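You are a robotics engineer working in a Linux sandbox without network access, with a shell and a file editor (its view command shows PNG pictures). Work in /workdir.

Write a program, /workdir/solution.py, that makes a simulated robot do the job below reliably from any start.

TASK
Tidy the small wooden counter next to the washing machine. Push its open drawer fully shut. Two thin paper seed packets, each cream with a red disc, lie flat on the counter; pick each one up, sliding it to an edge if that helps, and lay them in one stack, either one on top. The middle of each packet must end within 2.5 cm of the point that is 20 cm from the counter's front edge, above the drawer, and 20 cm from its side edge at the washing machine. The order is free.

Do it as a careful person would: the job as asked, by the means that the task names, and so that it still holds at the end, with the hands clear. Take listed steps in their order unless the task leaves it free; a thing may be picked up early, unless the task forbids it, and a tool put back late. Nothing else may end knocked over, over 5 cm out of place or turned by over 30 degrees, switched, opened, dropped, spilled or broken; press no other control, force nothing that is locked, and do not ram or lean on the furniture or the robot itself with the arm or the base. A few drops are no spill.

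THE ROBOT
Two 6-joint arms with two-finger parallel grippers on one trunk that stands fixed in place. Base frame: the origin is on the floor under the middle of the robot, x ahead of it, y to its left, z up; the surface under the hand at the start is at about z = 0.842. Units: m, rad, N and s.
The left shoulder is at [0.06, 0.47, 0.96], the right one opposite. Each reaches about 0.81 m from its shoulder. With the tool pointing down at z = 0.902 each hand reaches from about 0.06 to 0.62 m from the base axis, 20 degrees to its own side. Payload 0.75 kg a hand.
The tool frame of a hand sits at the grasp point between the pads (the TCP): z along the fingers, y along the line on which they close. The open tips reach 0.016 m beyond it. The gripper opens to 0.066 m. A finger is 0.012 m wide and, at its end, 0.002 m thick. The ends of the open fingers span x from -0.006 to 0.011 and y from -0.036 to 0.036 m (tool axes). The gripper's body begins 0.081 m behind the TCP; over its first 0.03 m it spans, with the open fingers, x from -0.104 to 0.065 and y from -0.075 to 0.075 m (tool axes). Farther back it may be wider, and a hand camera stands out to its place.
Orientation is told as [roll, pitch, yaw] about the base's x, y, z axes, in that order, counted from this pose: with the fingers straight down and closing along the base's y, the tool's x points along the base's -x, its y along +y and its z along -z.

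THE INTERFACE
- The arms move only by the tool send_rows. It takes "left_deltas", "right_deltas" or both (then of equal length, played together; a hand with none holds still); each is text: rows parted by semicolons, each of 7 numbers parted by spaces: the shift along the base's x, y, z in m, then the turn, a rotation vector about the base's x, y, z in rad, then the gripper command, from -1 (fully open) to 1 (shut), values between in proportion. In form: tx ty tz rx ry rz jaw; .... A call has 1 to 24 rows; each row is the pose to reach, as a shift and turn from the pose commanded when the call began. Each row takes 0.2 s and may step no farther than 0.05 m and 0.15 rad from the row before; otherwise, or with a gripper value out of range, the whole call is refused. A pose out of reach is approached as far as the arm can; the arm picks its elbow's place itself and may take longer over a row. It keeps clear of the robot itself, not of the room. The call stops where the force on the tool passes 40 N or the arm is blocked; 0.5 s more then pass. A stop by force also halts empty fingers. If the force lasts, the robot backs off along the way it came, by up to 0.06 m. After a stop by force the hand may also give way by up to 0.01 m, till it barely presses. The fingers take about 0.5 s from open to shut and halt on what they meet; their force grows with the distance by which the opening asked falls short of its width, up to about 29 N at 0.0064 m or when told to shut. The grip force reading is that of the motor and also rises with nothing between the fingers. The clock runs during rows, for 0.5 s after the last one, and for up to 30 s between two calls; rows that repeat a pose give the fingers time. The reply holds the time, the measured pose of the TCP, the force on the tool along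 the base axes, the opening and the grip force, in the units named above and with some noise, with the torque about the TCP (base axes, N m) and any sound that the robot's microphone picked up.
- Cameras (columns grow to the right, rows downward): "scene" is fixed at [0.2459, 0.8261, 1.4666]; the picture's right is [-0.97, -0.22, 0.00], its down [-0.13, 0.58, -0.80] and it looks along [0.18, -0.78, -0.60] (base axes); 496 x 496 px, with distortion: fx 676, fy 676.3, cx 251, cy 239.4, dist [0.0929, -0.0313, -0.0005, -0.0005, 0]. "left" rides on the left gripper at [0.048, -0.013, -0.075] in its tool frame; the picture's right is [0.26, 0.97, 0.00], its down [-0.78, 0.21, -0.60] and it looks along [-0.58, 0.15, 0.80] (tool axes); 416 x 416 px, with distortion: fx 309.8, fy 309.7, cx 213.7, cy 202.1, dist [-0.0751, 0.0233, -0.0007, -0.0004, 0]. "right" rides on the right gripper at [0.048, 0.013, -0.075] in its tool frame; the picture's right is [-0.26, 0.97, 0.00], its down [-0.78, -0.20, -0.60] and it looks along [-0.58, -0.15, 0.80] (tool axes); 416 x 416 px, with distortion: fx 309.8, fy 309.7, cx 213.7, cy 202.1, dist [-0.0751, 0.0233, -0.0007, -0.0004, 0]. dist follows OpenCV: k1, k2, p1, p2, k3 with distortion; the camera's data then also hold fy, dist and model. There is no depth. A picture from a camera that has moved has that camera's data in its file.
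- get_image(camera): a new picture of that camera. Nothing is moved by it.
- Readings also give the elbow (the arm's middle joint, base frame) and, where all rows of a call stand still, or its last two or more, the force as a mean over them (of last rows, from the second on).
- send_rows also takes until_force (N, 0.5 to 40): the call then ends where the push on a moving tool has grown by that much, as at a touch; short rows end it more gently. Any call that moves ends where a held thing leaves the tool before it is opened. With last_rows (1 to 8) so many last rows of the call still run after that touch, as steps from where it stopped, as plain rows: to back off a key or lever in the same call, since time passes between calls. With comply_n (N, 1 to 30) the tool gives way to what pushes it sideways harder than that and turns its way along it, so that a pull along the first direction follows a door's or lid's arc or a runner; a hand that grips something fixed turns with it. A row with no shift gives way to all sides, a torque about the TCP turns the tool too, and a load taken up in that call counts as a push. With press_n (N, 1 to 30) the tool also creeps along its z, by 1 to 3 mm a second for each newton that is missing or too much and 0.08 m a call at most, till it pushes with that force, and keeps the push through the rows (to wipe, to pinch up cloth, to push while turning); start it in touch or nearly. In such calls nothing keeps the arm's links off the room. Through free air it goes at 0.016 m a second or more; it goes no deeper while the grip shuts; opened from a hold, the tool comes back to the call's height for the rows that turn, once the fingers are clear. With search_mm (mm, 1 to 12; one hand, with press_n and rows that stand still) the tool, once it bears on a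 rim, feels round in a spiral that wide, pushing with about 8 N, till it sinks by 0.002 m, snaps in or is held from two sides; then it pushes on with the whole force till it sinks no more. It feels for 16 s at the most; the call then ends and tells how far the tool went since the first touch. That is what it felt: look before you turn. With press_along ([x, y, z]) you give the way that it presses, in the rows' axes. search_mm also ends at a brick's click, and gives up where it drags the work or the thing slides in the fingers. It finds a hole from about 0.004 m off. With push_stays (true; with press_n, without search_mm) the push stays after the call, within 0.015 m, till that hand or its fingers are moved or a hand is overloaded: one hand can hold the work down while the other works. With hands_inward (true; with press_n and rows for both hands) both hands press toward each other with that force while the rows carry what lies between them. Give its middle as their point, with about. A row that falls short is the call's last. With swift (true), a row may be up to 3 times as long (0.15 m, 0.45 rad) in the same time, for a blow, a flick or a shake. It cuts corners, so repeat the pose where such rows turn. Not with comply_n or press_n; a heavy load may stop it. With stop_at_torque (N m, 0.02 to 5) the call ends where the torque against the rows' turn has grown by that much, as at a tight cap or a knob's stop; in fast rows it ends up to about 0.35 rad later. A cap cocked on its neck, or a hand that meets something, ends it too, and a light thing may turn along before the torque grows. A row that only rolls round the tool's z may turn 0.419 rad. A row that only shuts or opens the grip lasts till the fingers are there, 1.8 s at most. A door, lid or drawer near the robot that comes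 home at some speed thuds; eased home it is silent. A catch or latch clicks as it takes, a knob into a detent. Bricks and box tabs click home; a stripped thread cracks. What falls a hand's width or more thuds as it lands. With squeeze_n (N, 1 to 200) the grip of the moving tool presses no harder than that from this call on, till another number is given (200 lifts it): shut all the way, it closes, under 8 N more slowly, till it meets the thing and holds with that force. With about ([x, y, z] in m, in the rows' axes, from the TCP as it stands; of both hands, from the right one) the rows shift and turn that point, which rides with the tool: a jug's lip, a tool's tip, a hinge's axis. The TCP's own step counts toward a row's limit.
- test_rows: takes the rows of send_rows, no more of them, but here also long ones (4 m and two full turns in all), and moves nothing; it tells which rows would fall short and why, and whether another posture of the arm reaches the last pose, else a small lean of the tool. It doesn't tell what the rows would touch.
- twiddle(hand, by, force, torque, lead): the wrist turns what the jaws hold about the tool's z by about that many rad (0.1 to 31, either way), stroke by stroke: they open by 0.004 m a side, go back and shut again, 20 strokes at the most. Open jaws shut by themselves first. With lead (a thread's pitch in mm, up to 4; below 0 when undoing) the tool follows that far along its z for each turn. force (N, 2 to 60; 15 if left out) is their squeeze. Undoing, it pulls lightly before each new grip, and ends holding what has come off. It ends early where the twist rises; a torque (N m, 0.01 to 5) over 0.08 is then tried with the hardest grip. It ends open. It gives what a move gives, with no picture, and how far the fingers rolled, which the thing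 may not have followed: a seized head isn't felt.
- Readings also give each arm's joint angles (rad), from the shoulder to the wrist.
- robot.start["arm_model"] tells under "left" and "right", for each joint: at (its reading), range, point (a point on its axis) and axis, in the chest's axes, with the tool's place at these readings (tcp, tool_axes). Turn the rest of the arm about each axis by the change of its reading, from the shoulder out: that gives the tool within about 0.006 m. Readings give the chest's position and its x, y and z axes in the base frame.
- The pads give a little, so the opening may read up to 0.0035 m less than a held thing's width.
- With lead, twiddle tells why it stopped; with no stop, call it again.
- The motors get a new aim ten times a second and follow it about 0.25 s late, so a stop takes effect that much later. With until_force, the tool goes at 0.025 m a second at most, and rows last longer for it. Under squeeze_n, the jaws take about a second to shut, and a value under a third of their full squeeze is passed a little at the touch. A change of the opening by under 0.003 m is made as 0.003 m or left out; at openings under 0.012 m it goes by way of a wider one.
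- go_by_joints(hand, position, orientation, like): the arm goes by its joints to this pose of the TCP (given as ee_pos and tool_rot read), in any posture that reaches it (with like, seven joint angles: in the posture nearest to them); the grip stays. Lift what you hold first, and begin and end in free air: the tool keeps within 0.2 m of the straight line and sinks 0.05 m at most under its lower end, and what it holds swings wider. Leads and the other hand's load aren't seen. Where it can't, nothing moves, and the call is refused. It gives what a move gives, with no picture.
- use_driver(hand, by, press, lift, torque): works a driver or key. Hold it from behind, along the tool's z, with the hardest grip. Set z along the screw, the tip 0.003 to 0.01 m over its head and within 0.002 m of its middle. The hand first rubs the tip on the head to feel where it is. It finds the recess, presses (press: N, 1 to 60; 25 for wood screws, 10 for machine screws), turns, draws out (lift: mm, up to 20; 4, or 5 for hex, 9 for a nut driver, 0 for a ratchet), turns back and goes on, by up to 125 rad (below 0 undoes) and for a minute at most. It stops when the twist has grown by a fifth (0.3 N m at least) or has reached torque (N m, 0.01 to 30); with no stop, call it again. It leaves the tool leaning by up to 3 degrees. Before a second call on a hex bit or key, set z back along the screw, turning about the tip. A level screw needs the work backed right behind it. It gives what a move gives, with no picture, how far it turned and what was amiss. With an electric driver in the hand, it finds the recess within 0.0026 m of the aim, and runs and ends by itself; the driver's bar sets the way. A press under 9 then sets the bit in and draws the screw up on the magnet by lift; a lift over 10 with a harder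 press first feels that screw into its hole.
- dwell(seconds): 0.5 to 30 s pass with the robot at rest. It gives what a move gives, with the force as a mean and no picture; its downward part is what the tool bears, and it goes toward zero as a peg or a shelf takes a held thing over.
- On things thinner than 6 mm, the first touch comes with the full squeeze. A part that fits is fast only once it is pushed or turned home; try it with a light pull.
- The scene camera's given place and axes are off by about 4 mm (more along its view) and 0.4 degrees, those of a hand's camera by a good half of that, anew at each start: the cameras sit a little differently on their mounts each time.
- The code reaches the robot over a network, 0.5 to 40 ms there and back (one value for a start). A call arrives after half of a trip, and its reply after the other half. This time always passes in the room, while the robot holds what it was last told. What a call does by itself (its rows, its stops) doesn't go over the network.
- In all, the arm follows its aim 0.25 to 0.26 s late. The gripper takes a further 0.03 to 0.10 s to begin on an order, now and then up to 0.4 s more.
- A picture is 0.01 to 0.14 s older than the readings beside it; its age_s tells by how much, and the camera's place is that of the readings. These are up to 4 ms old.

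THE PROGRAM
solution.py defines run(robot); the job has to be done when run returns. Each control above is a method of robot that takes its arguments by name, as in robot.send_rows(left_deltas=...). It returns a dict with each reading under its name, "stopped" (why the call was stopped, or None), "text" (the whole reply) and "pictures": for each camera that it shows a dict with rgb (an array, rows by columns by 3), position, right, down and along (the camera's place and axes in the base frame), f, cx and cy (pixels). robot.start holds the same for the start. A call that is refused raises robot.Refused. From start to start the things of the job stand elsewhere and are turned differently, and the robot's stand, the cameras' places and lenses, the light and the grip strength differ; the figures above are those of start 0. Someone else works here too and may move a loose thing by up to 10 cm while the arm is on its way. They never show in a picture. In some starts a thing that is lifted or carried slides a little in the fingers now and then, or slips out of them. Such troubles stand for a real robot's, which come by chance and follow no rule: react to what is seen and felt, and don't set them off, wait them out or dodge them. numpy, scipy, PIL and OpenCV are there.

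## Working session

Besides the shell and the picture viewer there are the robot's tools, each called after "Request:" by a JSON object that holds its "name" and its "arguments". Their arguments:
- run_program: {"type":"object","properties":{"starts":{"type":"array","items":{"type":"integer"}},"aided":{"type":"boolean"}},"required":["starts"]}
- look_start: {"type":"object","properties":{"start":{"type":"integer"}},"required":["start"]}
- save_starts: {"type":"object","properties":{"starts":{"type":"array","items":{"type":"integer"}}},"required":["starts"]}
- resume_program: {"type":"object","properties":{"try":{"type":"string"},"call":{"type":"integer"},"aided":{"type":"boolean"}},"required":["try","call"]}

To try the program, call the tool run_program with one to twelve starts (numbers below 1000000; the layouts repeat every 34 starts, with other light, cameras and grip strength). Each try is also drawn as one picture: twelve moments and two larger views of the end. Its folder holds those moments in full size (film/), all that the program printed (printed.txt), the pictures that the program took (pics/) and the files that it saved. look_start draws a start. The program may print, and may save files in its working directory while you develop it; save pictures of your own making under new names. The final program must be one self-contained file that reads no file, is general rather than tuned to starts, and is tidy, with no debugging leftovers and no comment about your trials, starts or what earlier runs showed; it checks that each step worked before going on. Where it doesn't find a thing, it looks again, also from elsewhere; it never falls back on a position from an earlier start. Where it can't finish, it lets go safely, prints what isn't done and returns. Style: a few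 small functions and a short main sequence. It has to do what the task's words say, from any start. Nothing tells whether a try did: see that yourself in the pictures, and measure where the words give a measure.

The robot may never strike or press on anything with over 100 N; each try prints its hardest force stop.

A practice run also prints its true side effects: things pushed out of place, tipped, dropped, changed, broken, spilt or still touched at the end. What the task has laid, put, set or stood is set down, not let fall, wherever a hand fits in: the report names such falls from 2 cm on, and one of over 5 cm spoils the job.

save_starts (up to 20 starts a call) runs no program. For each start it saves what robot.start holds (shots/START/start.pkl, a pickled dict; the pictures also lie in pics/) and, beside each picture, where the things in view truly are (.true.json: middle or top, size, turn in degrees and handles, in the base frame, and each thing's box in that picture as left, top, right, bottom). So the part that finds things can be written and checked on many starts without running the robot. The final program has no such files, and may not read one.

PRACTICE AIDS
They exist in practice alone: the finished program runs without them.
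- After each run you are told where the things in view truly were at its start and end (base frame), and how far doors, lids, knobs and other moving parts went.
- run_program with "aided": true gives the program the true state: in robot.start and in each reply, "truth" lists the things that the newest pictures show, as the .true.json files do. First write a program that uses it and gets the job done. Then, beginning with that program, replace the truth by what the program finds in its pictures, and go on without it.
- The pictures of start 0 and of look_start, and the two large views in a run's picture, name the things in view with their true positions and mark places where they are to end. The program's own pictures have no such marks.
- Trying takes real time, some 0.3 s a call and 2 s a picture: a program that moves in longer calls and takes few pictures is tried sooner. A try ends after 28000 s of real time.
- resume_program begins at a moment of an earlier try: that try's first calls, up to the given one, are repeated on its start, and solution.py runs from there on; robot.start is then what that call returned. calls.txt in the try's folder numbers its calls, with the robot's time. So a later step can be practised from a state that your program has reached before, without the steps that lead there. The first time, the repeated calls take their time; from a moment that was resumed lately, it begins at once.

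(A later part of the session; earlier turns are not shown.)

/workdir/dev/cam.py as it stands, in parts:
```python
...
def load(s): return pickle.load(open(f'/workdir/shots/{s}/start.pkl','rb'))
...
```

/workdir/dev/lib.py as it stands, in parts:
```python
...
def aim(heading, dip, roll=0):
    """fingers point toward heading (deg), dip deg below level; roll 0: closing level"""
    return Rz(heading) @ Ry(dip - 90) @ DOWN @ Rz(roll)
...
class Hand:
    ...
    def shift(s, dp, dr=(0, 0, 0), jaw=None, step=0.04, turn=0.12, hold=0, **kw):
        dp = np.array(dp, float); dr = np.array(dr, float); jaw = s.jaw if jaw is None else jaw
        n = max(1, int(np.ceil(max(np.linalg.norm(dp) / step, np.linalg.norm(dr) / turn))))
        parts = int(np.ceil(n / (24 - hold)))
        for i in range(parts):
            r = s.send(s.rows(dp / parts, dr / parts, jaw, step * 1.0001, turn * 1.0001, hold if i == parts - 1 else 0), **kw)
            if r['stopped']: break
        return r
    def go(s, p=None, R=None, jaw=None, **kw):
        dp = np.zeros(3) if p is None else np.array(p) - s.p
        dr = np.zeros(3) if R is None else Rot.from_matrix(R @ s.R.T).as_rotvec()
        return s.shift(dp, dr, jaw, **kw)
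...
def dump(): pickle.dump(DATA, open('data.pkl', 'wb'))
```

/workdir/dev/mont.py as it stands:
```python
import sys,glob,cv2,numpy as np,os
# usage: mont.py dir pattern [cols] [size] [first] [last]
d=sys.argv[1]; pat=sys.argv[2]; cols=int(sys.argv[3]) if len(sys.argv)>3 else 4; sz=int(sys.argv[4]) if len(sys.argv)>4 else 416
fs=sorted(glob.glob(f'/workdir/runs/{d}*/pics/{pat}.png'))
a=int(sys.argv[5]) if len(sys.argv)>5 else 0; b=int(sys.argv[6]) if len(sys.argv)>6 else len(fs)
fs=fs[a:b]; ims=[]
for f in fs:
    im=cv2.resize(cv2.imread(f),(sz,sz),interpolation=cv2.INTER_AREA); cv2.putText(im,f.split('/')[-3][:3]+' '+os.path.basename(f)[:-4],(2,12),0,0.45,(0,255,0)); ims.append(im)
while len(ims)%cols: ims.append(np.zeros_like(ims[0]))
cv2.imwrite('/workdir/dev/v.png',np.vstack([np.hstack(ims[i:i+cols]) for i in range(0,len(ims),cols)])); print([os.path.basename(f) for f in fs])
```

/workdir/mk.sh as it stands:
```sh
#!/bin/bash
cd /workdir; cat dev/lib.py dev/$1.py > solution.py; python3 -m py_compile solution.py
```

Request:
{"name": "run_program", "arguments": {"starts": [1,3,17], "aided": true}}

```text
start 1: the program ran to its end; ended at 36 s after 42 calls; force stops 0; side effects: none; picture: runs/007_start1/film.png
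truly, at the start (base frame, m): soap cupboard drawer middle [0.52, 0.03, 0.735], slid to 0.12 (shut 0.0, open 0.336); seed packet middle [0.58, 0.28, 0.856], its own corners [[0.625, 0.249, 0.855], [0.625, 0.309, 0.855], [0.536, 0.311, 0.855], [0.535, 0.251, 0.855]], 100% lying open; folding top top [0.7, 0.03, 0.855], turned -90.0 degrees; seed packet middle [0.57, 0.04, 0.856], its own corners [[0.613, 0.008, 0.855], [0.617, 0.067, 0.855], [0.527, 0.073, 0.855], [0.523, 0.013, 0.855]], 100% lying open; laundry soap bar middle [0.42, -0.105, 0.724], turned -86.0 degrees; laundry soap bar middle [0.421, -0.009, 0.724], turned -94.0 degrees; laundry soap bar middle [0.421, 0.281, 0.724], turned -88.0 degrees; laundry soap bar middle [0.421, 0.183, 0.724], turned -87.0 degrees; laundry soap bar middle [0.419, 0.087, 0.724], turned -86.0 degrees; washing machine start button middle [0.384, 0.445, 0.76], slid to -0.0 (shut 0.0, open 0.002); second peg jaw middle [0.645, -0.168, 0.869], turned to -0.0 degrees (shut 0.0, open 9.0); wooden clothes peg middle [0.645, -0.166, 0.862], turned -110.0 degrees; third peg jaw middle [0.677, -0.147, 0.869], turned to -0.0 degrees (shut 0.0, open 9.0); blue clothes peg middle [0.677, -0.149, 0.862], turned 79.0 degrees; seventh peg jaw middle [0.684, -0.2, 0.869], turned to -0.0 degrees (shut 0.0, open 9.0); wooden clothes peg middle [0.683, -0.202, 0.862], turned 57.0 degrees
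truly, at the end (base frame, m): soap cupboard drawer middle [0.52, 0.03, 0.735], slid to 0.12 (shut 0.0, open 0.336); seed packet middle [0.58, 0.28, 0.856], its own corners [[0.625, 0.249, 0.855], [0.625, 0.309, 0.855], [0.536, 0.311, 0.855], [0.535, 0.251, 0.855]], 100% lying open; folding top top [0.7, 0.03, 0.855], turned -90.0 degrees; seed packet middle [0.57, 0.04, 0.856], its own corners [[0.613, 0.008, 0.855], [0.617, 0.067, 0.855], [0.527, 0.073, 0.855], [0.523, 0.013, 0.855]], 100% lying open; laundry soap bar middle [0.421, -0.009, 0.724], turned -94.0 degrees; laundry soap bar middle [0.419, 0.087, 0.724], turned -86.0 degrees; second peg jaw middle [0.645, -0.168, 0.869], turned to -0.0 degrees (shut 0.0, open 9.0); wooden clothes peg middle [0.645, -0.166, 0.862], turned -110.0 degrees; third peg jaw middle [0.677, -0.147, 0.869], turned to -0.0 degrees (shut 0.0, open 9.0); blue clothes peg middle [0.677, -0.149, 0.862], turned 79.0 degrees; laundry soap bar middle [0.421, 0.183, 0.724], turned -87.0 degrees; laundry soap bar middle [0.42, -0.105, 0.724], turned -86.0 degrees; sixth peg jaw middle [0.719, -0.16, 0.869], turned to -0.0 degrees (shut 0.0, open 9.0); red clothes peg middle [0.719, -0.162, 0.862], turned 104.0 degrees; seventh peg jaw middle [0.684, -0.2, 0.869], turned to -0.0 degrees (shut 0.0, open 9.0); ninth peg jaw middle [0.736, -0.157, 0.869], turned to -0.0 degrees (shut 0.0, open 9.0)
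truly, parts that move: soap cupboard drawer slides from 0 (shut) to 336 (open) mm: 120 at the start, 120 to 120 on the way, 120 at the end; washing machine start button slides from 0 (shut) to 2 (open) mm: -0 at the start, -0 to -0 on the way, -0 at the end; second peg jaw turns from 0 (shut) to 9 (open) degrees: -0 at the start, -0 to -0 on the way, -0 at the end; third peg jaw turns from 0 (shut) to 9 (open) degrees: -0 at the start, -0 to -0 on the way, -0 at the end; seventh peg jaw turns from 0 (shut) to 9 (open) degrees: -0 at the start, -0 to -0 on the way, -0 at the end; washing machine power button slides from 0 (shut) to 2 (open) mm: -0 at the start, -0 to -0 on the way, -0 at the end; sixth peg jaw turns from 0 (shut) to 9 (open) degrees: -0 at the start, -0 to -0 on the way, -0 at the end; ninth peg jaw turns from 0 (shut) to 9 (open) degrees: -0 at the start, -0 to -0 on the way, -0 at the end
park           t=5.5 p=[0.1534 0.1981 1.    ] head=140.6 dip=89.2 xz=0.7 F=[  6.3 -12.3   4.2] open=0.066 gf=0.1 q=[ 1.236 -0.204  1.998  0.007  1.361  0.017] stop=None
press12        t=10.3 p=[0.6116 0.279  0.9256] head=-25.5 dip=75.3 xz=-14.7 F=[-23.7   7.4  -3.9] open=0.066 gf=0.1 q=[ 0.323  0.684  1.009  0.035  1.196 -0.12 ] stop=None
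press1b4       t=13.3 p=[0.608  0.2814 0.8981] head=-25.0 dip=75.6 xz=-14.4 F=[-20.3   7.3  -3.9] open=0.066 gf=0.1 q=[ 0.321  0.689  1.089  0.033  1.115 -0.127] stop=None
press24        t=17.5 p=[0.5889 0.0401 0.9157] head=-40.0 dip=60.9 xz=-29.1 F=[ 7.7 -5.7 -5.3] open=0.066 gf=0.0 q=[ 0.681  1.005  0.497  0.009  1.131 -0.024] stop=None
press2b2       t=19.0 p=[0.5891 0.0392 0.9016] head=-40.2 dip=59.5 xz=-30.5 F=[ 30.3 -24.5   0.5] open=0.066 gf=0.1 q=[ 0.681  0.97   0.623  0.014  1.016 -0.024] stop=None
lay22          t=23.7 p=[0.5406 0.0411 0.9446] head=-0.1 dip=45.2 xz=0.6 F=[-2.   4.5  2.6] open=0.066 gf=0.0 q=[ 0.901  0.766  0.967 -0.719  0.991 -0.412] stop=None
lay13          t=26.9 p=[0.549  0.2809 0.9446] head=0.1 dip=45.2 xz=0.0 F=[ 8.1 -4.9 -3. ] open=0.066 gf=0.1 q=[ 0.497  0.262  1.824 -0.827  0.478 -0.435] stop=None
lay1b2         t=28.4 p=[0.5511 0.2797 0.9151] head=-0.1 dip=44.6 xz=0.1 F=[ 1.2 -1.3  4.9] open=0.066 gf=0.1 q=[ 0.499  0.319  1.857 -0.993  0.421 -0.258] stop=None
grasp12        t=30.5 p=[0.53   0.2789 0.9361] head=-0.2 dip=24.6 xz=0.2 F=[13.4 -7.  -5. ] open=0.066 gf=0.0 q=[ 0.583  0.265  2.103 -2.044  0.593  0.813] stop=None
grasp1b4       t=33.4 p=[0.5181 0.2809 0.9126] head=0.2 dip=25.7 xz=0.6 F=[-9.3  5.6  3.3] open=0.066 gf=0.0 q=[ 0.599  0.297  2.15  -2.091  0.63   0.894] stop=None
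grasp22        t=36.1 p=[0.5109 0.0391 0.9352] head=0.1 dip=25.3 xz=-0.2 F=[-10.5  17.6   1.2] open=0.066 gf=0.1 q=[ 1.011  0.7    1.321 -1.346  0.908  0.246] stop=None

start 3: the program ran to its end; ended at 37 s after 44 calls; force stops 0; side effects: none; picture: runs/007_start3/film.png
truly, at the start (base frame, m): soap cupboard drawer middle [0.47, -0.02, 0.735], slid to 0.12 (shut 0.0, open 0.336); seed packet middle [0.53, 0.23, 0.856], its own corners [[0.575, 0.199, 0.855], [0.576, 0.259, 0.855], [0.486, 0.261, 0.855], [0.485, 0.201, 0.855]], 100% lying open; folding top top [0.65, -0.02, 0.855], turned -90.0 degrees; seed packet middle [0.52, -0.01, 0.856], its own corners [[0.563, -0.042, 0.855], [0.567, 0.017, 0.855], [0.477, 0.022, 0.855], [0.473, -0.037, 0.855]], 100% lying open; laundry soap bar middle [0.371, 0.133, 0.724], turned -88.0 degrees; laundry soap bar middle [0.371, 0.231, 0.724], turned -88.0 degrees; laundry soap bar middle [0.369, 0.037, 0.724], turned -86.0 degrees; laundry soap bar middle [0.37, -0.155, 0.724], turned -86.0 degrees; laundry soap bar middle [0.371, -0.059, 0.724], turned -94.0 degrees; washing machine start button middle [0.334, 0.395, 0.76], slid to -0.0 (shut 0.0, open 0.002)
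truly, at the end (base frame, m): soap cupboard drawer middle [0.47, -0.02, 0.735], slid to 0.12 (shut 0.0, open 0.336); seed packet middle [0.53, 0.23, 0.856], its own corners [[0.575, 0.199, 0.855], [0.576, 0.259, 0.855], [0.486, 0.261, 0.855], [0.485, 0.201, 0.855]], 100% lying open; folding top top [0.65, -0.02, 0.855], turned -90.0 degrees; seed packet middle [0.52, -0.01, 0.856], its own corners [[0.563, -0.042, 0.855], [0.567, 0.017, 0.855], [0.477, 0.022, 0.855], [0.473, -0.037, 0.855]], 100% lying open; laundry soap bar middle [0.369, 0.037, 0.724], turned -86.0 degrees; laundry soap bar middle [0.371, -0.059, 0.724], turned -94.0 degrees; laundry soap bar middle [0.371, 0.133, 0.724], turned -88.0 degrees; laundry soap bar middle [0.37, -0.155, 0.724], turned -86.0 degrees; second peg jaw middle [0.667, -0.218, 0.869], turned to -0.0 degrees (shut 0.0, open 9.0); third peg jaw middle [0.699, -0.197, 0.869], turned to -0.0 degrees (shut 0.0, open 9.0); blue clothes peg middle [0.699, -0.199, 0.862], turned 79.0 degrees; laundry soap bar middle [0.371, 0.231, 0.724], turned -88.0 degrees; sixth peg jaw middle [0.741, -0.21, 0.869], turned to -0.0 degrees (shut 0.0, open 9.0); seventh peg jaw middle [0.706, -0.25, 0.869], turned to -0.0 degrees (shut 0.0, open 9.0); red clothes peg middle [0.741, -0.213, 0.862], turned 104.0 degrees; wooden clothes peg middle [0.705, -0.252, 0.862], turned 57.0 degrees
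truly, parts that move: soap cupboard drawer slides from 0 (shut) to 336 (open) mm: 120 at the start, 120 to 120 on the way, 120 at the end; washing machine start button slides from 0 (shut) to 2 (open) mm: -0 at the start, -0 to -0 on the way, -0 at the end; third peg jaw turns from 0 (shut) to 9 (open) degrees: -0 at the start, -0 to -0 on the way, -0 at the end; second peg jaw turns from 0 (shut) to 9 (open) degrees: -0 at the start, -0 to -0 on the way, -0 at the end; sixth peg jaw turns from 0 (shut) to 9 (open) degrees: -0 at the start, -0 to -0 on the way, -0 at the end; seventh peg jaw turns from 0 (shut) to 9 (open) degrees: -0 at the start, -0 to -0 on the way, -0 at the end; ninth peg jaw turns from 0 (shut) to 9 (open) degrees: -0 at the start, -0 to -0 on the way, -0 at the end
park           t=5.5 p=[0.1534 0.2006 0.9996] head=155.5 dip=88.7 xz=0.9 F=[  5.1 -12.5   5.4] open=0.0659 gf=0.1 q=[ 1.227 -0.209  2.004  0.016  1.365  0.009] stop=None
press14        t=11.3 p=[0.5591 0.2307 0.919 ] head=-25.4 dip=76.0 xz=-14.0 F=[-6.3  3.7 -7.2] open=0.0659 gf=0.1 q=[ 0.447  0.574  1.222 -0.002  1.103  0.014] stop=None
press1b4       t=14.2 p=[0.5596 0.23   0.904 ] head=-25.5 dip=74.5 xz=-15.5 F=[-1.6 -1.1  3.9] open=0.0659 gf=0.1 q=[ 0.449  0.572  1.279 -0.002  1.019  0.009] stop=None
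press24        t=19.1 p=[ 0.5397 -0.0096  0.9244] head=-39.8 dip=60.6 xz=-29.4 F=[ 16.8 -16.1  -1.8] open=0.0659 gf=0.1 q=[ 0.801  0.972  0.536 -0.058  1.124  0.106] stop=None
press2b1       t=19.9 p=[ 0.5394 -0.0098  0.9012] head=-40.3 dip=59.8 xz=-30.2 F=[ 26.4 -28.2   0. ] open=0.0659 gf=0.0 q=[ 0.801  0.948  0.667 -0.058  1.004  0.112] stop=None
lay22          t=24.3 p=[ 0.49   -0.0088  0.9451] head=-0.1 dip=45.0 xz=0.5 F=[-12.1  20.8  -1. ] open=0.0659 gf=0.0 q=[ 1.028  0.826  0.857 -0.742  1.112 -0.337] stop=None
lay12          t=26.7 p=[0.4994 0.23   0.947 ] head=-0.2 dip=44.8 xz=-0.2 F=[ 11.  -10.6  -2.4] open=0.0659 gf=0.0 q=[ 0.677  0.22   1.883 -0.935  0.583 -0.208] stop=None
lay1b2         t=28.2 p=[0.4992 0.2314 0.9149] head=-0.1 dip=45.2 xz=0.0 F=[-2.6  3.5  3.2] open=0.0659 gf=0.1 q=[ 0.675  0.276  1.922 -1.052  0.532 -0.072] stop=None
grasp12        t=30.1 p=[0.4799 0.2292 0.9343] head=0.2 dip=24.8 xz=0.4 F=[11.1 -8.5 -6.3] open=0.0659 gf=0.1 q=[ 0.791  0.253  2.129 -1.829  0.735  0.737] stop=None
grasp1b4       t=33.0 p=[0.4702 0.2293 0.9148] head=0.4 dip=25.1 xz=0.2 F=[-9.2  8.5  2.7] open=0.0659 gf=0.1 q=[ 0.813  0.288  2.164 -1.873  0.768  0.831] stop=None
grasp24        t=37.1 p=[ 0.46   -0.0096  0.9286] head=0.3 dip=25.3 xz=0.6 F=[  6.  -15.2  -1.3] open=0.0659 gf=0.0 q=[ 1.143  0.777  1.199 -1.281  1.037  0.218] stop=None

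start 17: the program ran to its end; ended at 41 s after 48 calls; force stops 0; side effects: none; picture: runs/007_start17/film.png
truly, at the start (base frame, m): soap cupboard drawer middle [0.52, -0.02, 0.735], slid to 0.12 (shut 0.0, open 0.336); seed packet middle [0.58, 0.23, 0.856], its own corners [[0.625, 0.199, 0.855], [0.625, 0.259, 0.855], [0.536, 0.261, 0.855], [0.535, 0.201, 0.855]], 100% lying open; folding top top [0.7, -0.02, 0.855], turned -90.0 degrees; seed packet middle [0.57, -0.01, 0.856], its own corners [[0.613, -0.042, 0.855], [0.617, 0.017, 0.855], [0.527, 0.023, 0.855], [0.523, -0.037, 0.855]], 100% lying open; laundry soap bar middle [0.42, -0.155, 0.724], turned -86.0 degrees; laundry soap bar middle [0.421, -0.059, 0.724], turned -94.0 degrees; laundry soap bar middle [0.419, 0.037, 0.724], turned -86.0 degrees; second peg jaw middle [0.679, -0.218, 0.869], turned to -0.0 degrees (shut 0.0, open 9.0); laundry soap bar middle [0.421, 0.133, 0.724], turned -87.0 degrees; third peg jaw middle [0.711, -0.197, 0.869], turned to -0.0 degrees (shut 0.0, open 9.0); blue clothes peg middle [0.711, -0.199, 0.862], turned 79.0 degrees; laundry soap bar middle [0.421, 0.231, 0.724], turned -88.0 degrees; seventh peg jaw middle [0.718, -0.25, 0.869], turned to -0.0 degrees (shut 0.0, open 9.0); wooden clothes peg middle [0.717, -0.252, 0.862], turned 57.0 degrees; washing machine start button middle [0.384, 0.395, 0.76], slid to -0.0 (shut 0.0, open 0.002)
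truly, at the end (base frame, m): soap cupboard drawer middle [0.52, -0.02, 0.735], slid to 0.12 (shut 0.0, open 0.336); seed packet middle [0.58, 0.23, 0.856], its own corners [[0.625, 0.199, 0.855], [0.625, 0.259, 0.855], [0.536, 0.261, 0.855], [0.535, 0.201, 0.855]], 100% lying open; folding top top [0.7, -0.02, 0.855], turned -90.0 degrees; seed packet middle [0.57, -0.01, 0.856], its own corners [[0.613, -0.042, 0.855], [0.617, 0.017, 0.855], [0.527, 0.023, 0.855], [0.523, -0.037, 0.855]], 100% lying open; laundry soap bar middle [0.419, 0.037, 0.724], turned -86.0 degrees; laundry soap bar middle [0.421, -0.059, 0.724], turned -94.0 degrees; laundry soap bar middle [0.421, 0.133, 0.724], turned -87.0 degrees; laundry soap bar middle [0.42, -0.155, 0.724], turned -86.0 degrees; second peg jaw middle [0.679, -0.218, 0.869], turned to -0.0 degrees (shut 0.0, open 9.0); third peg jaw middle [0.711, -0.197, 0.869], turned to -0.0 degrees (shut 0.0, open 9.0); blue clothes peg middle [0.711, -0.199, 0.862], turned 79.0 degrees; sixth peg jaw middle [0.753, -0.21, 0.869], turned to -0.0 degrees (shut 0.0, open 9.0); red clothes peg middle [0.753, -0.212, 0.862], turned 104.0 degrees; seventh peg jaw middle [0.718, -0.25, 0.869], turned to -0.0 degrees (shut 0.0, open 9.0); laundry soap bar middle [0.421, 0.231, 0.724], turned -88.0 degrees; ninth peg jaw middle [0.77, -0.207, 0.869], turned to -0.0 degrees (shut 0.0, open 9.0)
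truly, parts that move: soap cupboard drawer slides from 0 (shut) to 336 (open) mm: 120 at the start, 120 to 120 on the way, 120 at the end; second peg jaw turns from 0 (shut) to 9 (open) degrees: -0 at the start, -0 to -0 on the way, -0 at the end; third peg jaw turns from 0 (shut) to 9 (open) degrees: -0 at the start, -0 to -0 on the way, -0 at the end; seventh peg jaw turns from 0 (shut) to 9 (open) degrees: -0 at the start, -0 to -0 on the way, -0 at the end; washing machine start button slides from 0 (shut) to 2 (open) mm: -0 at the start, -0 to -0 on the way, -0 at the end; washing machine power button slides from 0 (shut) to 2 (open) mm: -0 at the start, -0 to -0 on the way, -0 at the end; sixth peg jaw turns from 0 (shut) to 9 (open) degrees: -0 at the start, -0 to -0 on the way, -0 at the end; ninth peg jaw turns from 0 (shut) to 9 (open) degrees: -0 at the start, -0 to -0 on the way, -0 at the end
park           t=5.5 p=[0.1515 0.2013 0.9989] head=144.3 dip=88.3 xz=1.4 F=[  4.5 -13.8   3.9] open=0.066 gf=0.1 q=[ 1.232 -0.209  2.005  0.016  1.368  0.016] stop=None
press14        t=11.7 p=[0.6093 0.23   0.9206] head=-25.4 dip=75.8 xz=-14.2 F=[15.7 -7.1  4.6] open=0.066 gf=0.0 q=[ 0.41   0.768  0.869  0.009  1.257 -0.03 ] stop=None
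press1b1       t=12.5 p=[0.6099 0.2297 0.9003] head=-24.6 dip=75.1 xz=-14.9 F=[14.8 -6.   4.7] open=0.066 gf=0.0 q=[ 0.41   0.77   0.937  0.005  1.175 -0.03 ] stop=None
press24        t=16.6 p=[0.594  0.0495 0.9071] head=-36.4 dip=64.1 xz=-25.9 F=[ 1.9 -0.4 -1.9] open=0.066 gf=0.0 q=[ 0.672  1.161  0.201 -0.016  1.328  0.037] stop=None
press2b4       t=19.7 p=[0.5895 0.0363 0.9049] head=-37.8 dip=62.9 xz=-27.1 F=[-0.2  0.6 -2.2] open=0.066 gf=0.1 q=[ 0.691  1.171  0.195 -0.016  1.302  0.037] stop=None
lay22          t=24.2 p=[ 0.5392 -0.0106  0.9475] head=-0.4 dip=44.8 xz=0.2 F=[-13.4  19.1  -0.5] open=0.066 gf=0.1 q=[ 0.958  1.028  0.463 -0.665  1.21  -0.525] stop=None
lay12          t=27.0 p=[0.5507 0.2305 0.9461] head=-0.1 dip=45.0 xz=0.0 F=[ 14.  -11.8  -3.8] open=0.066 gf=0.1 q=[ 0.6    0.339  1.702 -0.827  0.572 -0.382] stop=None
lay1b4         t=30.0 p=[0.55   0.229  0.9148] head=-0.2 dip=45.5 xz=-0.3 F=[-10.4   8.4  -0.8] open=0.066 gf=0.0 q=[ 0.602  0.391  1.733 -0.915  0.522 -0.267] stop=None
grasp14        t=33.5 p=[0.529  0.2295 0.9369] head=-0.2 dip=24.9 xz=-0.1 F=[ 8.  -8.1 -4.6] open=0.066 gf=0.2 q=[ 0.695  0.332  1.983 -1.845  0.648  0.675] stop=None
grasp1b4       t=36.6 p=[0.5191 0.2311 0.9135] head=0.2 dip=25.3 xz=0.4 F=[-9.3  8.6  4. ] open=0.066 gf=0.2 q=[ 0.712  0.368  2.025 -1.908  0.681  0.771] stop=None
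grasp24        t=40.9 p=[ 0.5082 -0.0094  0.9245] head=0.5 dip=25.9 xz=0.9 F=[  7.  -12.2  -6.5] open=0.066 gf=0.1 q=[ 1.061  0.867  1.033 -1.236  0.99   0.093] stop=None
```

```bash
cd /workdir; python3 dev/mont.py 007_start3 '*left' 5 300 1 >/dev/null; cp dev/v.png dev/v1.png;  python3 dev/mont.py 007_start17 '*left' 5 300 1 >/dev/null; python3 -c "
import cv2,numpy as np
cv2.imwrite('/workdir/dev/v.png',np.vstack([cv2.imread('/workdir/dev/v1.png'),cv2.imread('/workdir/dev/v.png')]))"; ls runs/007_start3
```

```text
calls.txt
data.pkl
film
film.png
pics
printed.txt
solution.py
```

View /workdir/dev/v.png

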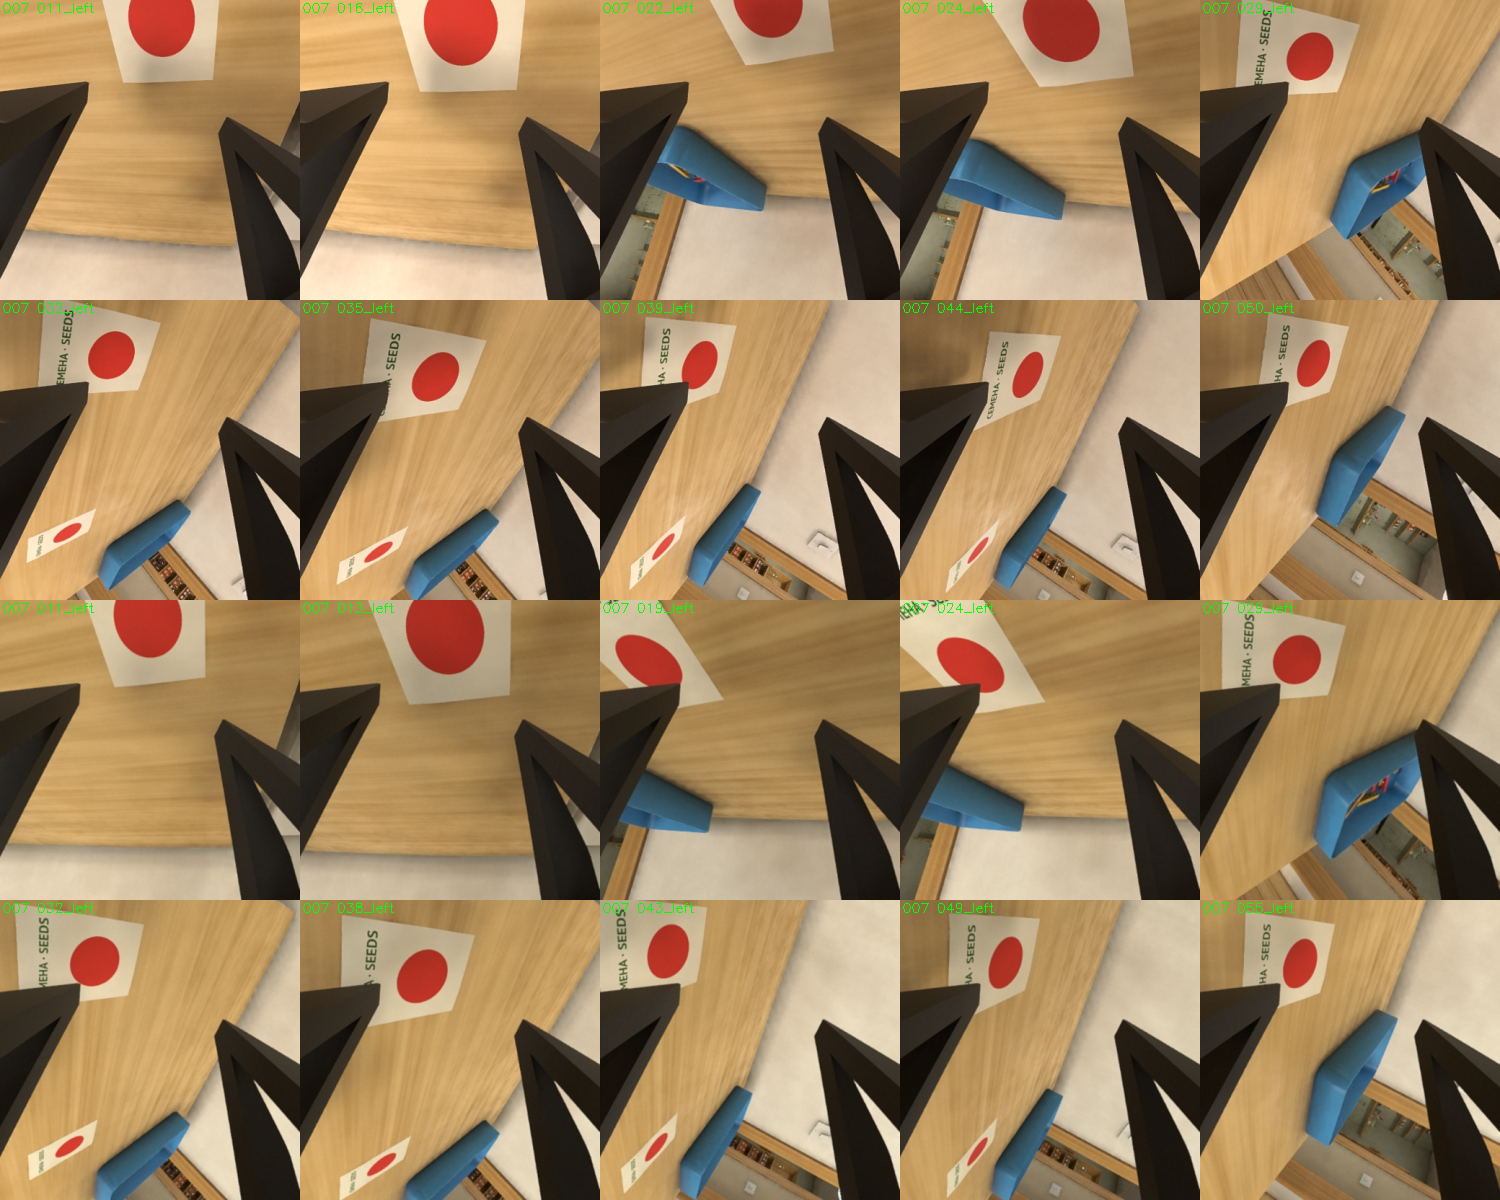

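```bash
cd /workdir; cat > dev/vis.py <<'E'
import cv2, numpy as np
from scipy.optimize import least_squares
from scipy.spatial.transform import Rotation

TOP_Z = 0.855
HALF = np.array([0.045, 0.030])
DISC_AT, DISC_R = 0.009, 0.019


def rz(a):
    return Rotation.from_euler("z", a).as_matrix()


class View:
    def __init__(self, pic):
        self.rgb = np.asarray(pic["rgb"], np.float32)
        self.origin = np.array(pic["position"], float)
        self.axes = np.array([pic["right"], pic["down"], pic["along"]], float)
        self.focal = np.array([pic["f"], pic.get("fy", pic["f"])])
        self.centre = np.array([pic["cx"], pic["cy"]])
        self.dist = np.array(pic.get("dist", np.zeros(5)), float)

    def pixels(self, points):
        c = (np.asarray(points) - self.origin) @ self.axes.T
        depth = np.maximum(c[..., 2], 1e-6)
        x, y = np.clip(c[..., 0] / depth, -1.5, 1.5), np.clip(c[..., 1] / depth, -1.5, 1.5)
        k1, k2, p1, p2, k3 = self.dist
        r = x * x + y * y
        g = 1 + r * (k1 + r * (k2 + r * k3))
        bent = [x * g + 2 * p1 * x * y + p2 * (r + 2 * x * x), y * g + p1 * (r + 2 * y * y) + 2 * p2 * x * y]
        return np.stack(bent, -1) * self.focal + self.centre

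    def colours(self, points):
        uv = self.pixels(points).astype(np.float32)
        return cv2.remap(self.rgb, uv[..., 0], uv[..., 1], cv2.INTER_LINEAR)

    def on_plane(self, uv, z):
        flat = ((np.asarray(uv, float) - self.centre) / self.focal).reshape(-1, 1, 2)
        flat = cv2.undistortPoints(flat, np.eye(3), self.dist).reshape(-1, 2)
        rays = np.c_[flat, np.ones(len(flat))] @ self.axes
        return self.origin + rays * ((z - self.origin[2]) / np.minimum(rays[:, 2], -1e-6))[:, None]


def blueness(rgb):
    return (rgb[..., 2] + 1) / (rgb[..., 0] + 1)


def greenness(rgb):
    return (rgb[..., 1] + 1) / (rgb[..., 0] + 1)


def is_red(rgb):
    return (greenness(rgb) < 0.52) & (rgb[..., 2] > 0.6 * rgb[..., 1]) & (rgb[..., 0] > 60)


def red_discs(view, z=TOP_Z):
    """centre, radius, roundness of red blobs on the plane"""
    out = []
    contours, _ = cv2.findContours(is_red(view.rgb).astype(np.uint8), cv2.RETR_EXTERNAL, cv2.CHAIN_APPROX_NONE)
    for c in contours:
        if len(c) < 20: continue
        rim = view.on_plane(c.reshape(-1, 2), z)[:, :2].astype(np.float32)
        if np.abs(rim).max() > 2: continue
        (x, y), r = cv2.minEnclosingCircle(rim)
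        fill = cv2.contourArea(rim) / (np.pi * r * r)
        out.append((np.array([x, y, z]), r, fill))
    return out


def outline():
    """points, outward normals, on-disc flags in packet frame"""
    pts, nrm = [], []
    for s in (1, -1):
        for u in np.linspace(-0.04, 0.04, 21):
            pts.append([u, s * HALF[1], 0]); nrm.append([0, s, 0])
        for v in np.linspace(-0.025, 0.025, 14):
            pts.append([s * HALF[0], v, 0]); nrm.append([s, 0, 0])
    n = len(pts)
    for a in np.linspace(0, 2 * np.pi, 36, endpoint=False):
        d = np.array([np.cos(a), np.sin(a), 0])
        pts.append([DISC_AT, 0, 0] + DISC_R * d); nrm.append(d)
    return np.array(pts, float), np.array(nrm, float), np.arange(len(pts)) >= n


def edge_points(view, pos, rot, reach, paper, wood):
    pts, nrm, disc = outline()
    steps = np.linspace(-reach, reach, 41)
    local = pts[:, None] + nrm[:, None] * steps[None, :, None]
    rgb = view.colours(local @ rot.T + pos)
    b = (blueness(rgb) - wood) / (paper - wood)
    g = greenness(rgb)
    found = []
    for i in range(len(pts)):
        if disc[i]:
            lo, hi = g[i, :4].mean(), g[i, -4:].mean()
            ok = lo < 0.52 and hi > 0.8
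            ch = rgb[i, :, 1]
        else:
            ok = abs(b[i, :4].mean() - 1) < 0.4 and abs(b[i, -4:].mean()) < 0.45
            ch = rgb[i, :, 2]
        if not ok or rgb[i, :, 0].min() < 0.45 * rgb[i, :, 0].max() or rgb[i, :, 0].min() < 30: continue
        a, e = ch[:4].mean(), ch[-4:].mean()
        share = np.clip((ch - e) / (a - e), -0.1, 1.1)
        k = int(np.clip(np.argmax(np.cumsum(share - 0.5)), 0, 39))
        t = steps[k] + (steps[1] - steps[0]) * np.clip((share[k] - 0.5) / (share[k] - share[k + 1] + 1e-9), 0, 1)
        found.append((i, (pts[i] + nrm[i] * t) @ rot.T + pos))
    return np.array([f[0] for f in found], int), np.array([f[1] for f in found])


def first_guess(view, disc):
    r = np.linspace(-0.075, 0.075, 76)
    X, Y = np.meshgrid(r, r)
    rgb = view.colours(np.stack([X, Y, 0 * X], -1) + disc)
    b, d = blueness(rgb), np.hypot(X, Y)
    lit = rgb[..., 0] > 0.4 * np.median(rgb[..., 0][d < DISC_R * 0.7])
    paper = np.median(b[(d > DISC_R + 0.003) & (d < HALF[1] - 0.003) & lit])
    wood = np.percentile(b[(d > 0.055) & lit], 25)
    like = np.clip((b - wood) / (paper - wood), 0, 1) - 0.5
    like[~lit | (d < DISC_R + 0.003)] = 0
    yaws = np.radians(np.arange(0, 360, 4))
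    def score(a):
        u, v = X * np.cos(a) + Y * np.sin(a) + DISC_AT, Y * np.cos(a) - X * np.sin(a)
        return like[(abs(u) < HALF[0]) & (abs(v) < HALF[1])].sum()
    yaw = max(yaws, key=score)
    return disc - rz(yaw)[:, 0] * DISC_AT, rz(yaw), paper, wood


def fit_packet(view, disc, free=False, full=False):
    pos, rot, paper, wood = first_guess(view, disc)
    pts, nrm, on_disc = outline()
    yaw = np.arctan2(rot[1, 0], rot[0, 0])
    x = np.r_[pos[:2], yaw, pos[2], 0, 0] if free else np.r_[pos[:2], yaw]
    if full: x = np.r_[x, DISC_AT, DISC_R]
    def pose(x):
        if free: return np.array([x[0], x[1], x[3]]), Rotation.from_rotvec([x[4], x[5], 0]).as_matrix() @ rz(x[2])
        return np.array([x[0], x[1], disc[2]]), rz(x[2])
    for reach in (0.009, 0.007, 0.005, 0.004):
        idx, seen = edge_points(view, *pose(x), reach, paper, wood)
        if len(idx) < 30: return None
        rays = seen - view.origin
        def residual(x):
            p, R = pose(x)
            hit = (view.origin + rays * ((p - view.origin) @ R[:, 2] / (rays @ R[:, 2]))[:, None] - p) @ R
            da, dr = x[-2:] if full else (DISC_AT, DISC_R)
            e = np.where(on_disc[idx], np.hypot(hit[:, 0] - da, hit[:, 1]) - dr, ((hit - pts[idx]) * nrm[idx]).sum(1)) / 0.0005
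            return np.r_[e, x[4:6] / 0.06] if free else e
        sol = least_squares(residual, x, loss="soft_l1", x_scale=[1, 1, 20, 1, 20, 20, 1, 1][:len(x)] if free else 'jac')
        x = sol.x
    return dict(pos=pose(x)[0], rot=pose(x)[1], n=len(idx), rms=np.sqrt(np.mean(sol.fun**2)) * 0.5, x=x, idx=idx)
E
cat > dev/a.py <<'E'
from vis import *
import pickle,glob,sys
np.set_printoptions(precision=1,suppress=True,linewidth=200)
for f in sorted(glob.glob('/workdir/runs/007*/data.pkl')):
    print(f)
    D=pickle.load(open(f,'rb'))
    ps=sorted([t for t in D[0]['truth'] if t['name']=='seed packet'],key=lambda p:-p['centre'][1])
    for d in D[1:]:
        t=ps[0 if '1' in d['tag'] else 1]; C=np.array(t['own_corners']); c=C.mean(0); c[2]=0.856; e=C[0]+C[1]-C[2]-C[3]; Rt=rz(np.arctan2(e[1],e[0]))
        v=View(d['pic']); ds=red_discs(v)
        disc=min(ds,key=lambda k:np.linalg.norm(k[0]-c))
        r=fit_packet(v,disc[0],True,len(sys.argv)>1)
        if r is None: print(d['tag'],'none'); continue
        E=Rt@r['rot'].T   # read -> true
        tcp=E@(d['p']-r['pos'])+c
        print(f"{d['tag']:8s} n={r['n']} rms={r['rms']:.2f} r={disc[1]*1000:.1f} fill={disc[2]:.2f} tcp err",(tcp-d['p'])*1000,'rot err',np.degrees(Rotation.from_matrix(E).as_rotvec()),r['x'][6:]*1000)
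E
cd dev; python3 a.py full
```

```text
/workdir/runs/007_start1/data.pkl
press1   n=56 rms=0.24 r=18.9 fill=0.70 tcp err [ 1.4  2.8 -0.5] rot err [ 0.5  2.5 -4.1] [ 9.2 18.1]
press1b  n=70 rms=0.40 r=20.6 fill=0.87 tcp err [ 2.5  3.6 -2. ] rot err [ 0.1  4.1 -4.9] [ 8.9 18.8]
press2   n=61 rms=0.30 r=20.6 fill=0.83 tcp err [ 5.9  5.5 -5.3] rot err [ 0.3  3.4 -5.6] [10.  18.5]
press2b  n=67 rms=0.35 r=20.9 fill=0.88 tcp err [ 6.4  4.3 -3.9] rot err [ 0.2  3.5 -6.3] [10.2 18.6]
lay2     n=78 rms=0.40 r=19.4 fill=0.87 tcp err [18.6  6.7  6.9] rot err [ 1.3  6.9 -3.7] [10.9 18.3]
lay1     n=94 rms=0.47 r=20.2 fill=0.87 tcp err [3.  3.8 3. ] rot err [ 3.3  1.4 -2.5] [ 7.4 19.1]
lay1b    n=97 rms=0.57 r=19.5 fill=0.88 tcp err [2.8 3.7 5.4] rot err [ 3.2  0.6 -2.6] [ 7.3 19.1]
grasp1   n=44 rms=0.21 r=18.9 fill=0.89 tcp err [19.1  7.1  8.1] rot err [ 1.1  4.6 -6. ] [12.1 18.1]
grasp1b  n=99 rms=0.54 r=18.7 fill=0.88 tcp err [2.8 1.8 6.1] rot err [ 3.3 -0.3 -2. ] [ 7.7 19.1]
grasp2   n=87 rms=0.58 r=19.3 fill=0.87 tcp err [2.1 3.  5.5] rot err [ 4.1 -0.1 -1.5] [ 7.6 19.1]
/workdir/runs/007_start17/data.pkl
press1   n=61 rms=0.29 r=19.5 fill=0.78 tcp err [ 2.2  4.5 -1. ] rot err [-0.2  3.5 -0.7] [ 8.9 18.4]
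press1b  n=65 rms=0.34 r=20.1 fill=0.84 tcp err [ 1.9  3.9 -0.7] rot err [-0.2  3.8 -0.9] [ 8.9 18.6]
press2   n=56 rms=0.21 r=20.7 fill=0.85 tcp err [ 11.5   1.5 -14. ] rot err [-3.3  4.3 -2.6] [11.6 18.2]
press2b  n=65 rms=0.27 r=21.2 fill=0.82 tcp err [ 11.9   2.9 -11.4] rot err [-2.5  5.4 -3.6] [11.6 18.2]
lay2     n=90 rms=0.47 r=20.2 fill=0.85 tcp err [4.3 5.2 4.7] rot err [1.  2.2 0.6] [ 7.5 19.1]
lay1     n=75 rms=0.32 r=20.2 fill=0.86 tcp err [21.4  9.8  2.5] rot err [-2.   7.5 -1.5] [11.  18.4]
lay1b    n=97 rms=0.55 r=20.2 fill=0.86 tcp err [5.3 5.4 2.7] rot err [0.7 1.1 0.3] [ 7.4 19.1]
grasp1   n=43 rms=0.22 r=18.5 fill=0.88 tcp err [23.3  9.3  9.3] rot err [-2.3  4.8 -3.8] [12.3 18.1]
grasp1b  n=96 rms=0.60 r=17.8 fill=0.88 tcp err [6.3 2.9 8.2] rot err [-0.1 -0.5 -0. ] [ 7.7 19.1]
grasp2   n=95 rms=0.51 r=18.8 fill=0.87 tcp err [4.  4.8 7.1] rot err [0.7 0.5 0.9] [ 7.7 19.1]
/workdir/runs/007_start3/data.pkl
press1   n=61 rms=0.24 r=18.8 fill=0.78 tcp err [-0.6  1.2  4.1] rot err [-3.1  2.3  2.1] [ 9.  18.3]
press1b  n=63 rms=0.31 r=18.9 fill=0.81 tcp err [0.2 1.4 4.8] rot err [-3.2  3.   2.1] [ 8.9 18.5]
press2   n=52 rms=0.22 r=17.6 fill=0.61 tcp err [0.9 3.7 5.5] rot err [-3.5  4.3  0.8] [ 9.7 18.2]
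press2b  n=62 rms=0.33 r=18.8 fill=0.80 tcp err [3.8 3.5 6.2] rot err [-4.3  5.7 -0.2] [ 9.9 18.6]
lay2     n=89 rms=0.48 r=21.0 fill=0.82 tcp err [-2.7  4.6  3.4] rot err [-2.7  3.4  1.4] [ 7.5 19.2]
lay1     n=90 rms=0.49 r=21.2 fill=0.82 tcp err [-3.6  6.5  1.3] rot err [-3.3  2.8  1.9] [ 7.5 19.2]
lay1b    n=97 rms=0.50 r=20.7 fill=0.81 tcp err [-4.6  7.1  2.7] rot err [-3.3  2.   2. ] [ 7.5 19.2]
grasp1   n=88 rms=0.62 r=22.8 fill=0.79 tcp err [-5.9 11.  -2.3] rot err [-2.6  2.7  2. ] [ 7.8 19.1]
grasp1b  n=98 rms=0.56 r=23.2 fill=0.77 tcp err [-6.6 11.8 -1.8] rot err [-2.7  2.4  2. ] [ 7.7 19.2]
grasp2   n=96 rms=0.53 r=23.1 fill=0.79 tcp err [-4.2  7.  -1.2] rot err [-2.   3.   1.5] [ 7.7 19.1]
```

```bash
cd /workdir/dev; cat > b.py <<'E'
from vis import *
import pickle,glob,sys
np.set_printoptions(precision=1,suppress=True,linewidth=200)
ims=[]
D=pickle.load(open('/workdir/runs/007_start17/data.pkl','rb'))
for d in D[5:9]:
    v=View(d['pic']); disc=max(red_discs(v),key=lambda k:-np.linalg.norm(k[0]-d['p']))
    r=fit_packet(v,disc[0],True)
    X,Y=np.meshgrid(np.arange(-0.06,0.06,0.0003),np.arange(-0.045,0.045,0.0003))
    im=v.colours(np.stack([X,Y,0*X],-1)@r['rot'].T+r['pos']).astype(np.uint8).copy()
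    pts,_,_=outline()
    for i,p in enumerate(pts): cv2.circle(im,(int(round((p[0]+0.06)/0.0003)),int(round((p[1]+0.045)/0.0003))),1,(0,0,255) if i in r['idx'] else (0,255,0),-1)
    ims.append(im)
cv2.imwrite('v.png',np.hstack(ims)[...,::-1])
E
python3 b.py
```

```text
(no output)
```

View /workdir/dev/v.png

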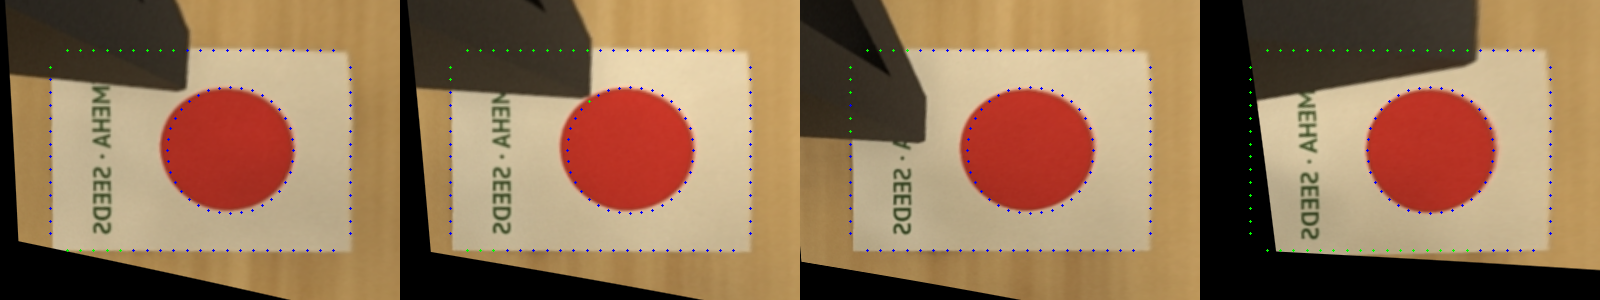

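```bash
cd /workdir/dev; python3 - <<'E'
s=open('vis.py').read()
s=s.replace("DISC_AT, DISC_R = 0.009, 0.019","DISC_AT, DISC_R = 0.0078, 0.019\nDISC = np.array([0.0203, 0.0184])")
s=s.replace("pts.append([DISC_AT, 0, 0] + DISC_R * d)","pts.append([DISC_AT, 0, 0] + np.r_[DISC, 0] * d)")
s=s.replace("if full: x = np.r_[x, DISC_AT, DISC_R]","if full: x = np.r_[x, DISC_AT, 0, DISC]")
s=s.replace("da, dr = x[-2:] if full else (DISC_AT, DISC_R)","da, dv, a, b = x[-4:] if full else (DISC_AT, 0, *DISC)")
s=s.replace("np.hypot(hit[:, 0] - da, hit[:, 1]) - dr","(np.hypot((hit[:, 0] - da) / a, (hit[:, 1] - dv) / b) - 1) * 0.019")
s=s.replace("[1, 1, 20, 1, 20, 20, 1, 1]","[1, 1, 20, 1, 20, 20, 1, 1, 1, 1]")
open('vis.py','w').write(s)
E
python3 a.py full | awk 'NR<12 || NR>22' | cut -c1-150;
```

```text
/workdir/runs/007_start1/data.pkl
press1   n=56 rms=0.08 r=18.9 fill=0.70 tcp err [-1.6  1.2  0.2] rot err [ 1.9  0.6 -3.4] [ 6.9 -0.1 20.4 18. ]
press1b  n=70 rms=0.09 r=20.6 fill=0.87 tcp err [-2.   2.2 -0.2] rot err [ 2.4  0.7 -3.4] [ 6.8 -0.1 20.5 18.1]
press2   n=63 rms=0.15 r=20.6 fill=0.83 tcp err [-1.   3.5 -2.6] rot err [ 3.3  0.2 -3.1] [ 6.9 -0.2 20.5 18.1]
press2b  n=70 rms=0.17 r=20.9 fill=0.88 tcp err [-1.7  3.2 -0.7] rot err [ 3.5 -0.4 -3.1] [ 6.7 -0.3 20.6 18.1]
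lay2     n=92 rms=0.12 r=19.4 fill=0.87 tcp err [2.6 3.2 5.9] rot err [ 3.6  0.4 -2.1] [ 7.3 -0.1 20.1 18. ]
lay1     n=93 rms=0.14 r=20.2 fill=0.87 tcp err [2.3 3.4 2.3] rot err [ 3.4  0.8 -2.5] [ 7.2 -0.2 20.2 18. ]
lay1b    n=97 rms=0.31 r=19.5 fill=0.88 tcp err [2.4 3.3 5.2] rot err [ 3.5  0.3 -2.5] [ 7.2 -0.2 20.3 18.1]
grasp1 none
grasp1b  n=99 rms=0.29 r=18.7 fill=0.88 tcp err [2.6 1.5 5.9] rot err [ 3.5 -0.4 -2. ] [ 7.7 -0.4 20.2 18.1]
grasp2   n=87 rms=0.32 r=19.3 fill=0.87 tcp err [1.9 2.5 4.9] rot err [ 4.2 -0.4 -1.4] [ 7.6 -0.3 20.2 18. ]
/workdir/runs/007_start3/data.pkl
press1   n=61 rms=0.09 r=18.8 fill=0.78 tcp err [-3.1  0.1  4.6] rot err [-2.2  0.7  2.6] [ 6.8 -0.1 20.5 18.1]
press1b  n=63 rms=0.11 r=18.9 fill=0.81 tcp err [-3.1  0.4  5.6] rot err [-2.2  0.5  2.7] [ 6.8 -0.1 20.6 18.1]
press2   n=53 rms=0.13 r=17.6 fill=0.61 tcp err [-6.   0.8  6.8] rot err [-1.3  0.8  2.6] [ 6.3 -0.4 20.6 18.1]
press2b  n=65 rms=0.16 r=18.8 fill=0.80 tcp err [-4.3  1.5  8.7] rot err [-1.5  1.4  2.5] [ 6.3 -0.4 20.9 18.2]
lay2     n=89 rms=0.16 r=21.0 fill=0.82 tcp err [-3.4  3.9  2.5] rot err [-2.5  2.8  1.6] [ 7.3 -0.2 20.3 18.1]
lay1     n=90 rms=0.15 r=21.2 fill=0.82 tcp err [-4.2  5.7  0.5] rot err [-3.1  2.2  2.1] [ 7.3 -0.3 20.3 18.2]
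lay1b    n=97 rms=0.18 r=20.7 fill=0.81 tcp err [-4.9  6.7  2.5] rot err [-3.1  1.7  2. ] [ 7.4 -0.3 20.4 18.2]
grasp1   n=87 rms=0.22 r=22.8 fill=0.79 tcp err [-6.  10.8 -2.9] rot err [-2.6  2.5  2. ] [ 7.6 -0.3 20.3 18.2]
grasp1b  n=98 rms=0.29 r=23.2 fill=0.77 tcp err [-6.9 11.5 -2. ] rot err [-2.5  2.2  2. ] [ 7.7 -0.5 20.4 18.2]
grasp2   n=96 rms=0.27 r=23.1 fill=0.79 tcp err [-4.   6.8 -1.7] rot err [-2.1  2.8  1.6] [ 7.7 -0.4 20.2 18.2]
```

```bash
cd /workdir; cat > dev/e5.py <<'E'
def run(robot):
    L = Hand(robot, 'left'); Rr = Hand(robot, 'right')
    rec = []; cp, cR = L.p.copy(), L.R.copy()
    rng = np.random.default_rng(0)
    def cmd(p, R, **kw):
        nonlocal cp, cR
        L.shift(np.array(p) - cp, Rot.from_matrix(R @ cR.T).as_rotvec(), **kw); cp, cR = np.array(p, float), R
        rec.append(dict(cp=cp, cR=cR, p=L.p, R=L.R, q=L.q, F=L.F, T=L.r['left_torque'], stop=L.r['stopped']))
    Rr.go([0.15, -0.2, 1.0], aim(70, 90))
    for c, R in [([0.55, 0.25, 0.96], aim(0, 50, 90)), ([0.42, 0.25, 0.96], aim(0, 25, 90)), ([0.55, 0.02, 0.96], aim(-20, 45, 90)), ([0.42, 0.02, 0.96], aim(0, 25, 90))]:
        cmd(c, R)
        for k in range(14):
            cmd(np.array(c) + rng.uniform(-0.03, 0.03, 3), Rot.from_rotvec(rng.uniform(-0.05, 0.05, 3)).as_matrix() @ R, step=0.01)
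            if k == 5: cmd(cp, cR, hold=10)
    pickle.dump((robot.start['arm_model'], rec), open('data.pkl', 'wb'))
E
./mk.sh e5
```

```text
(no output)
```

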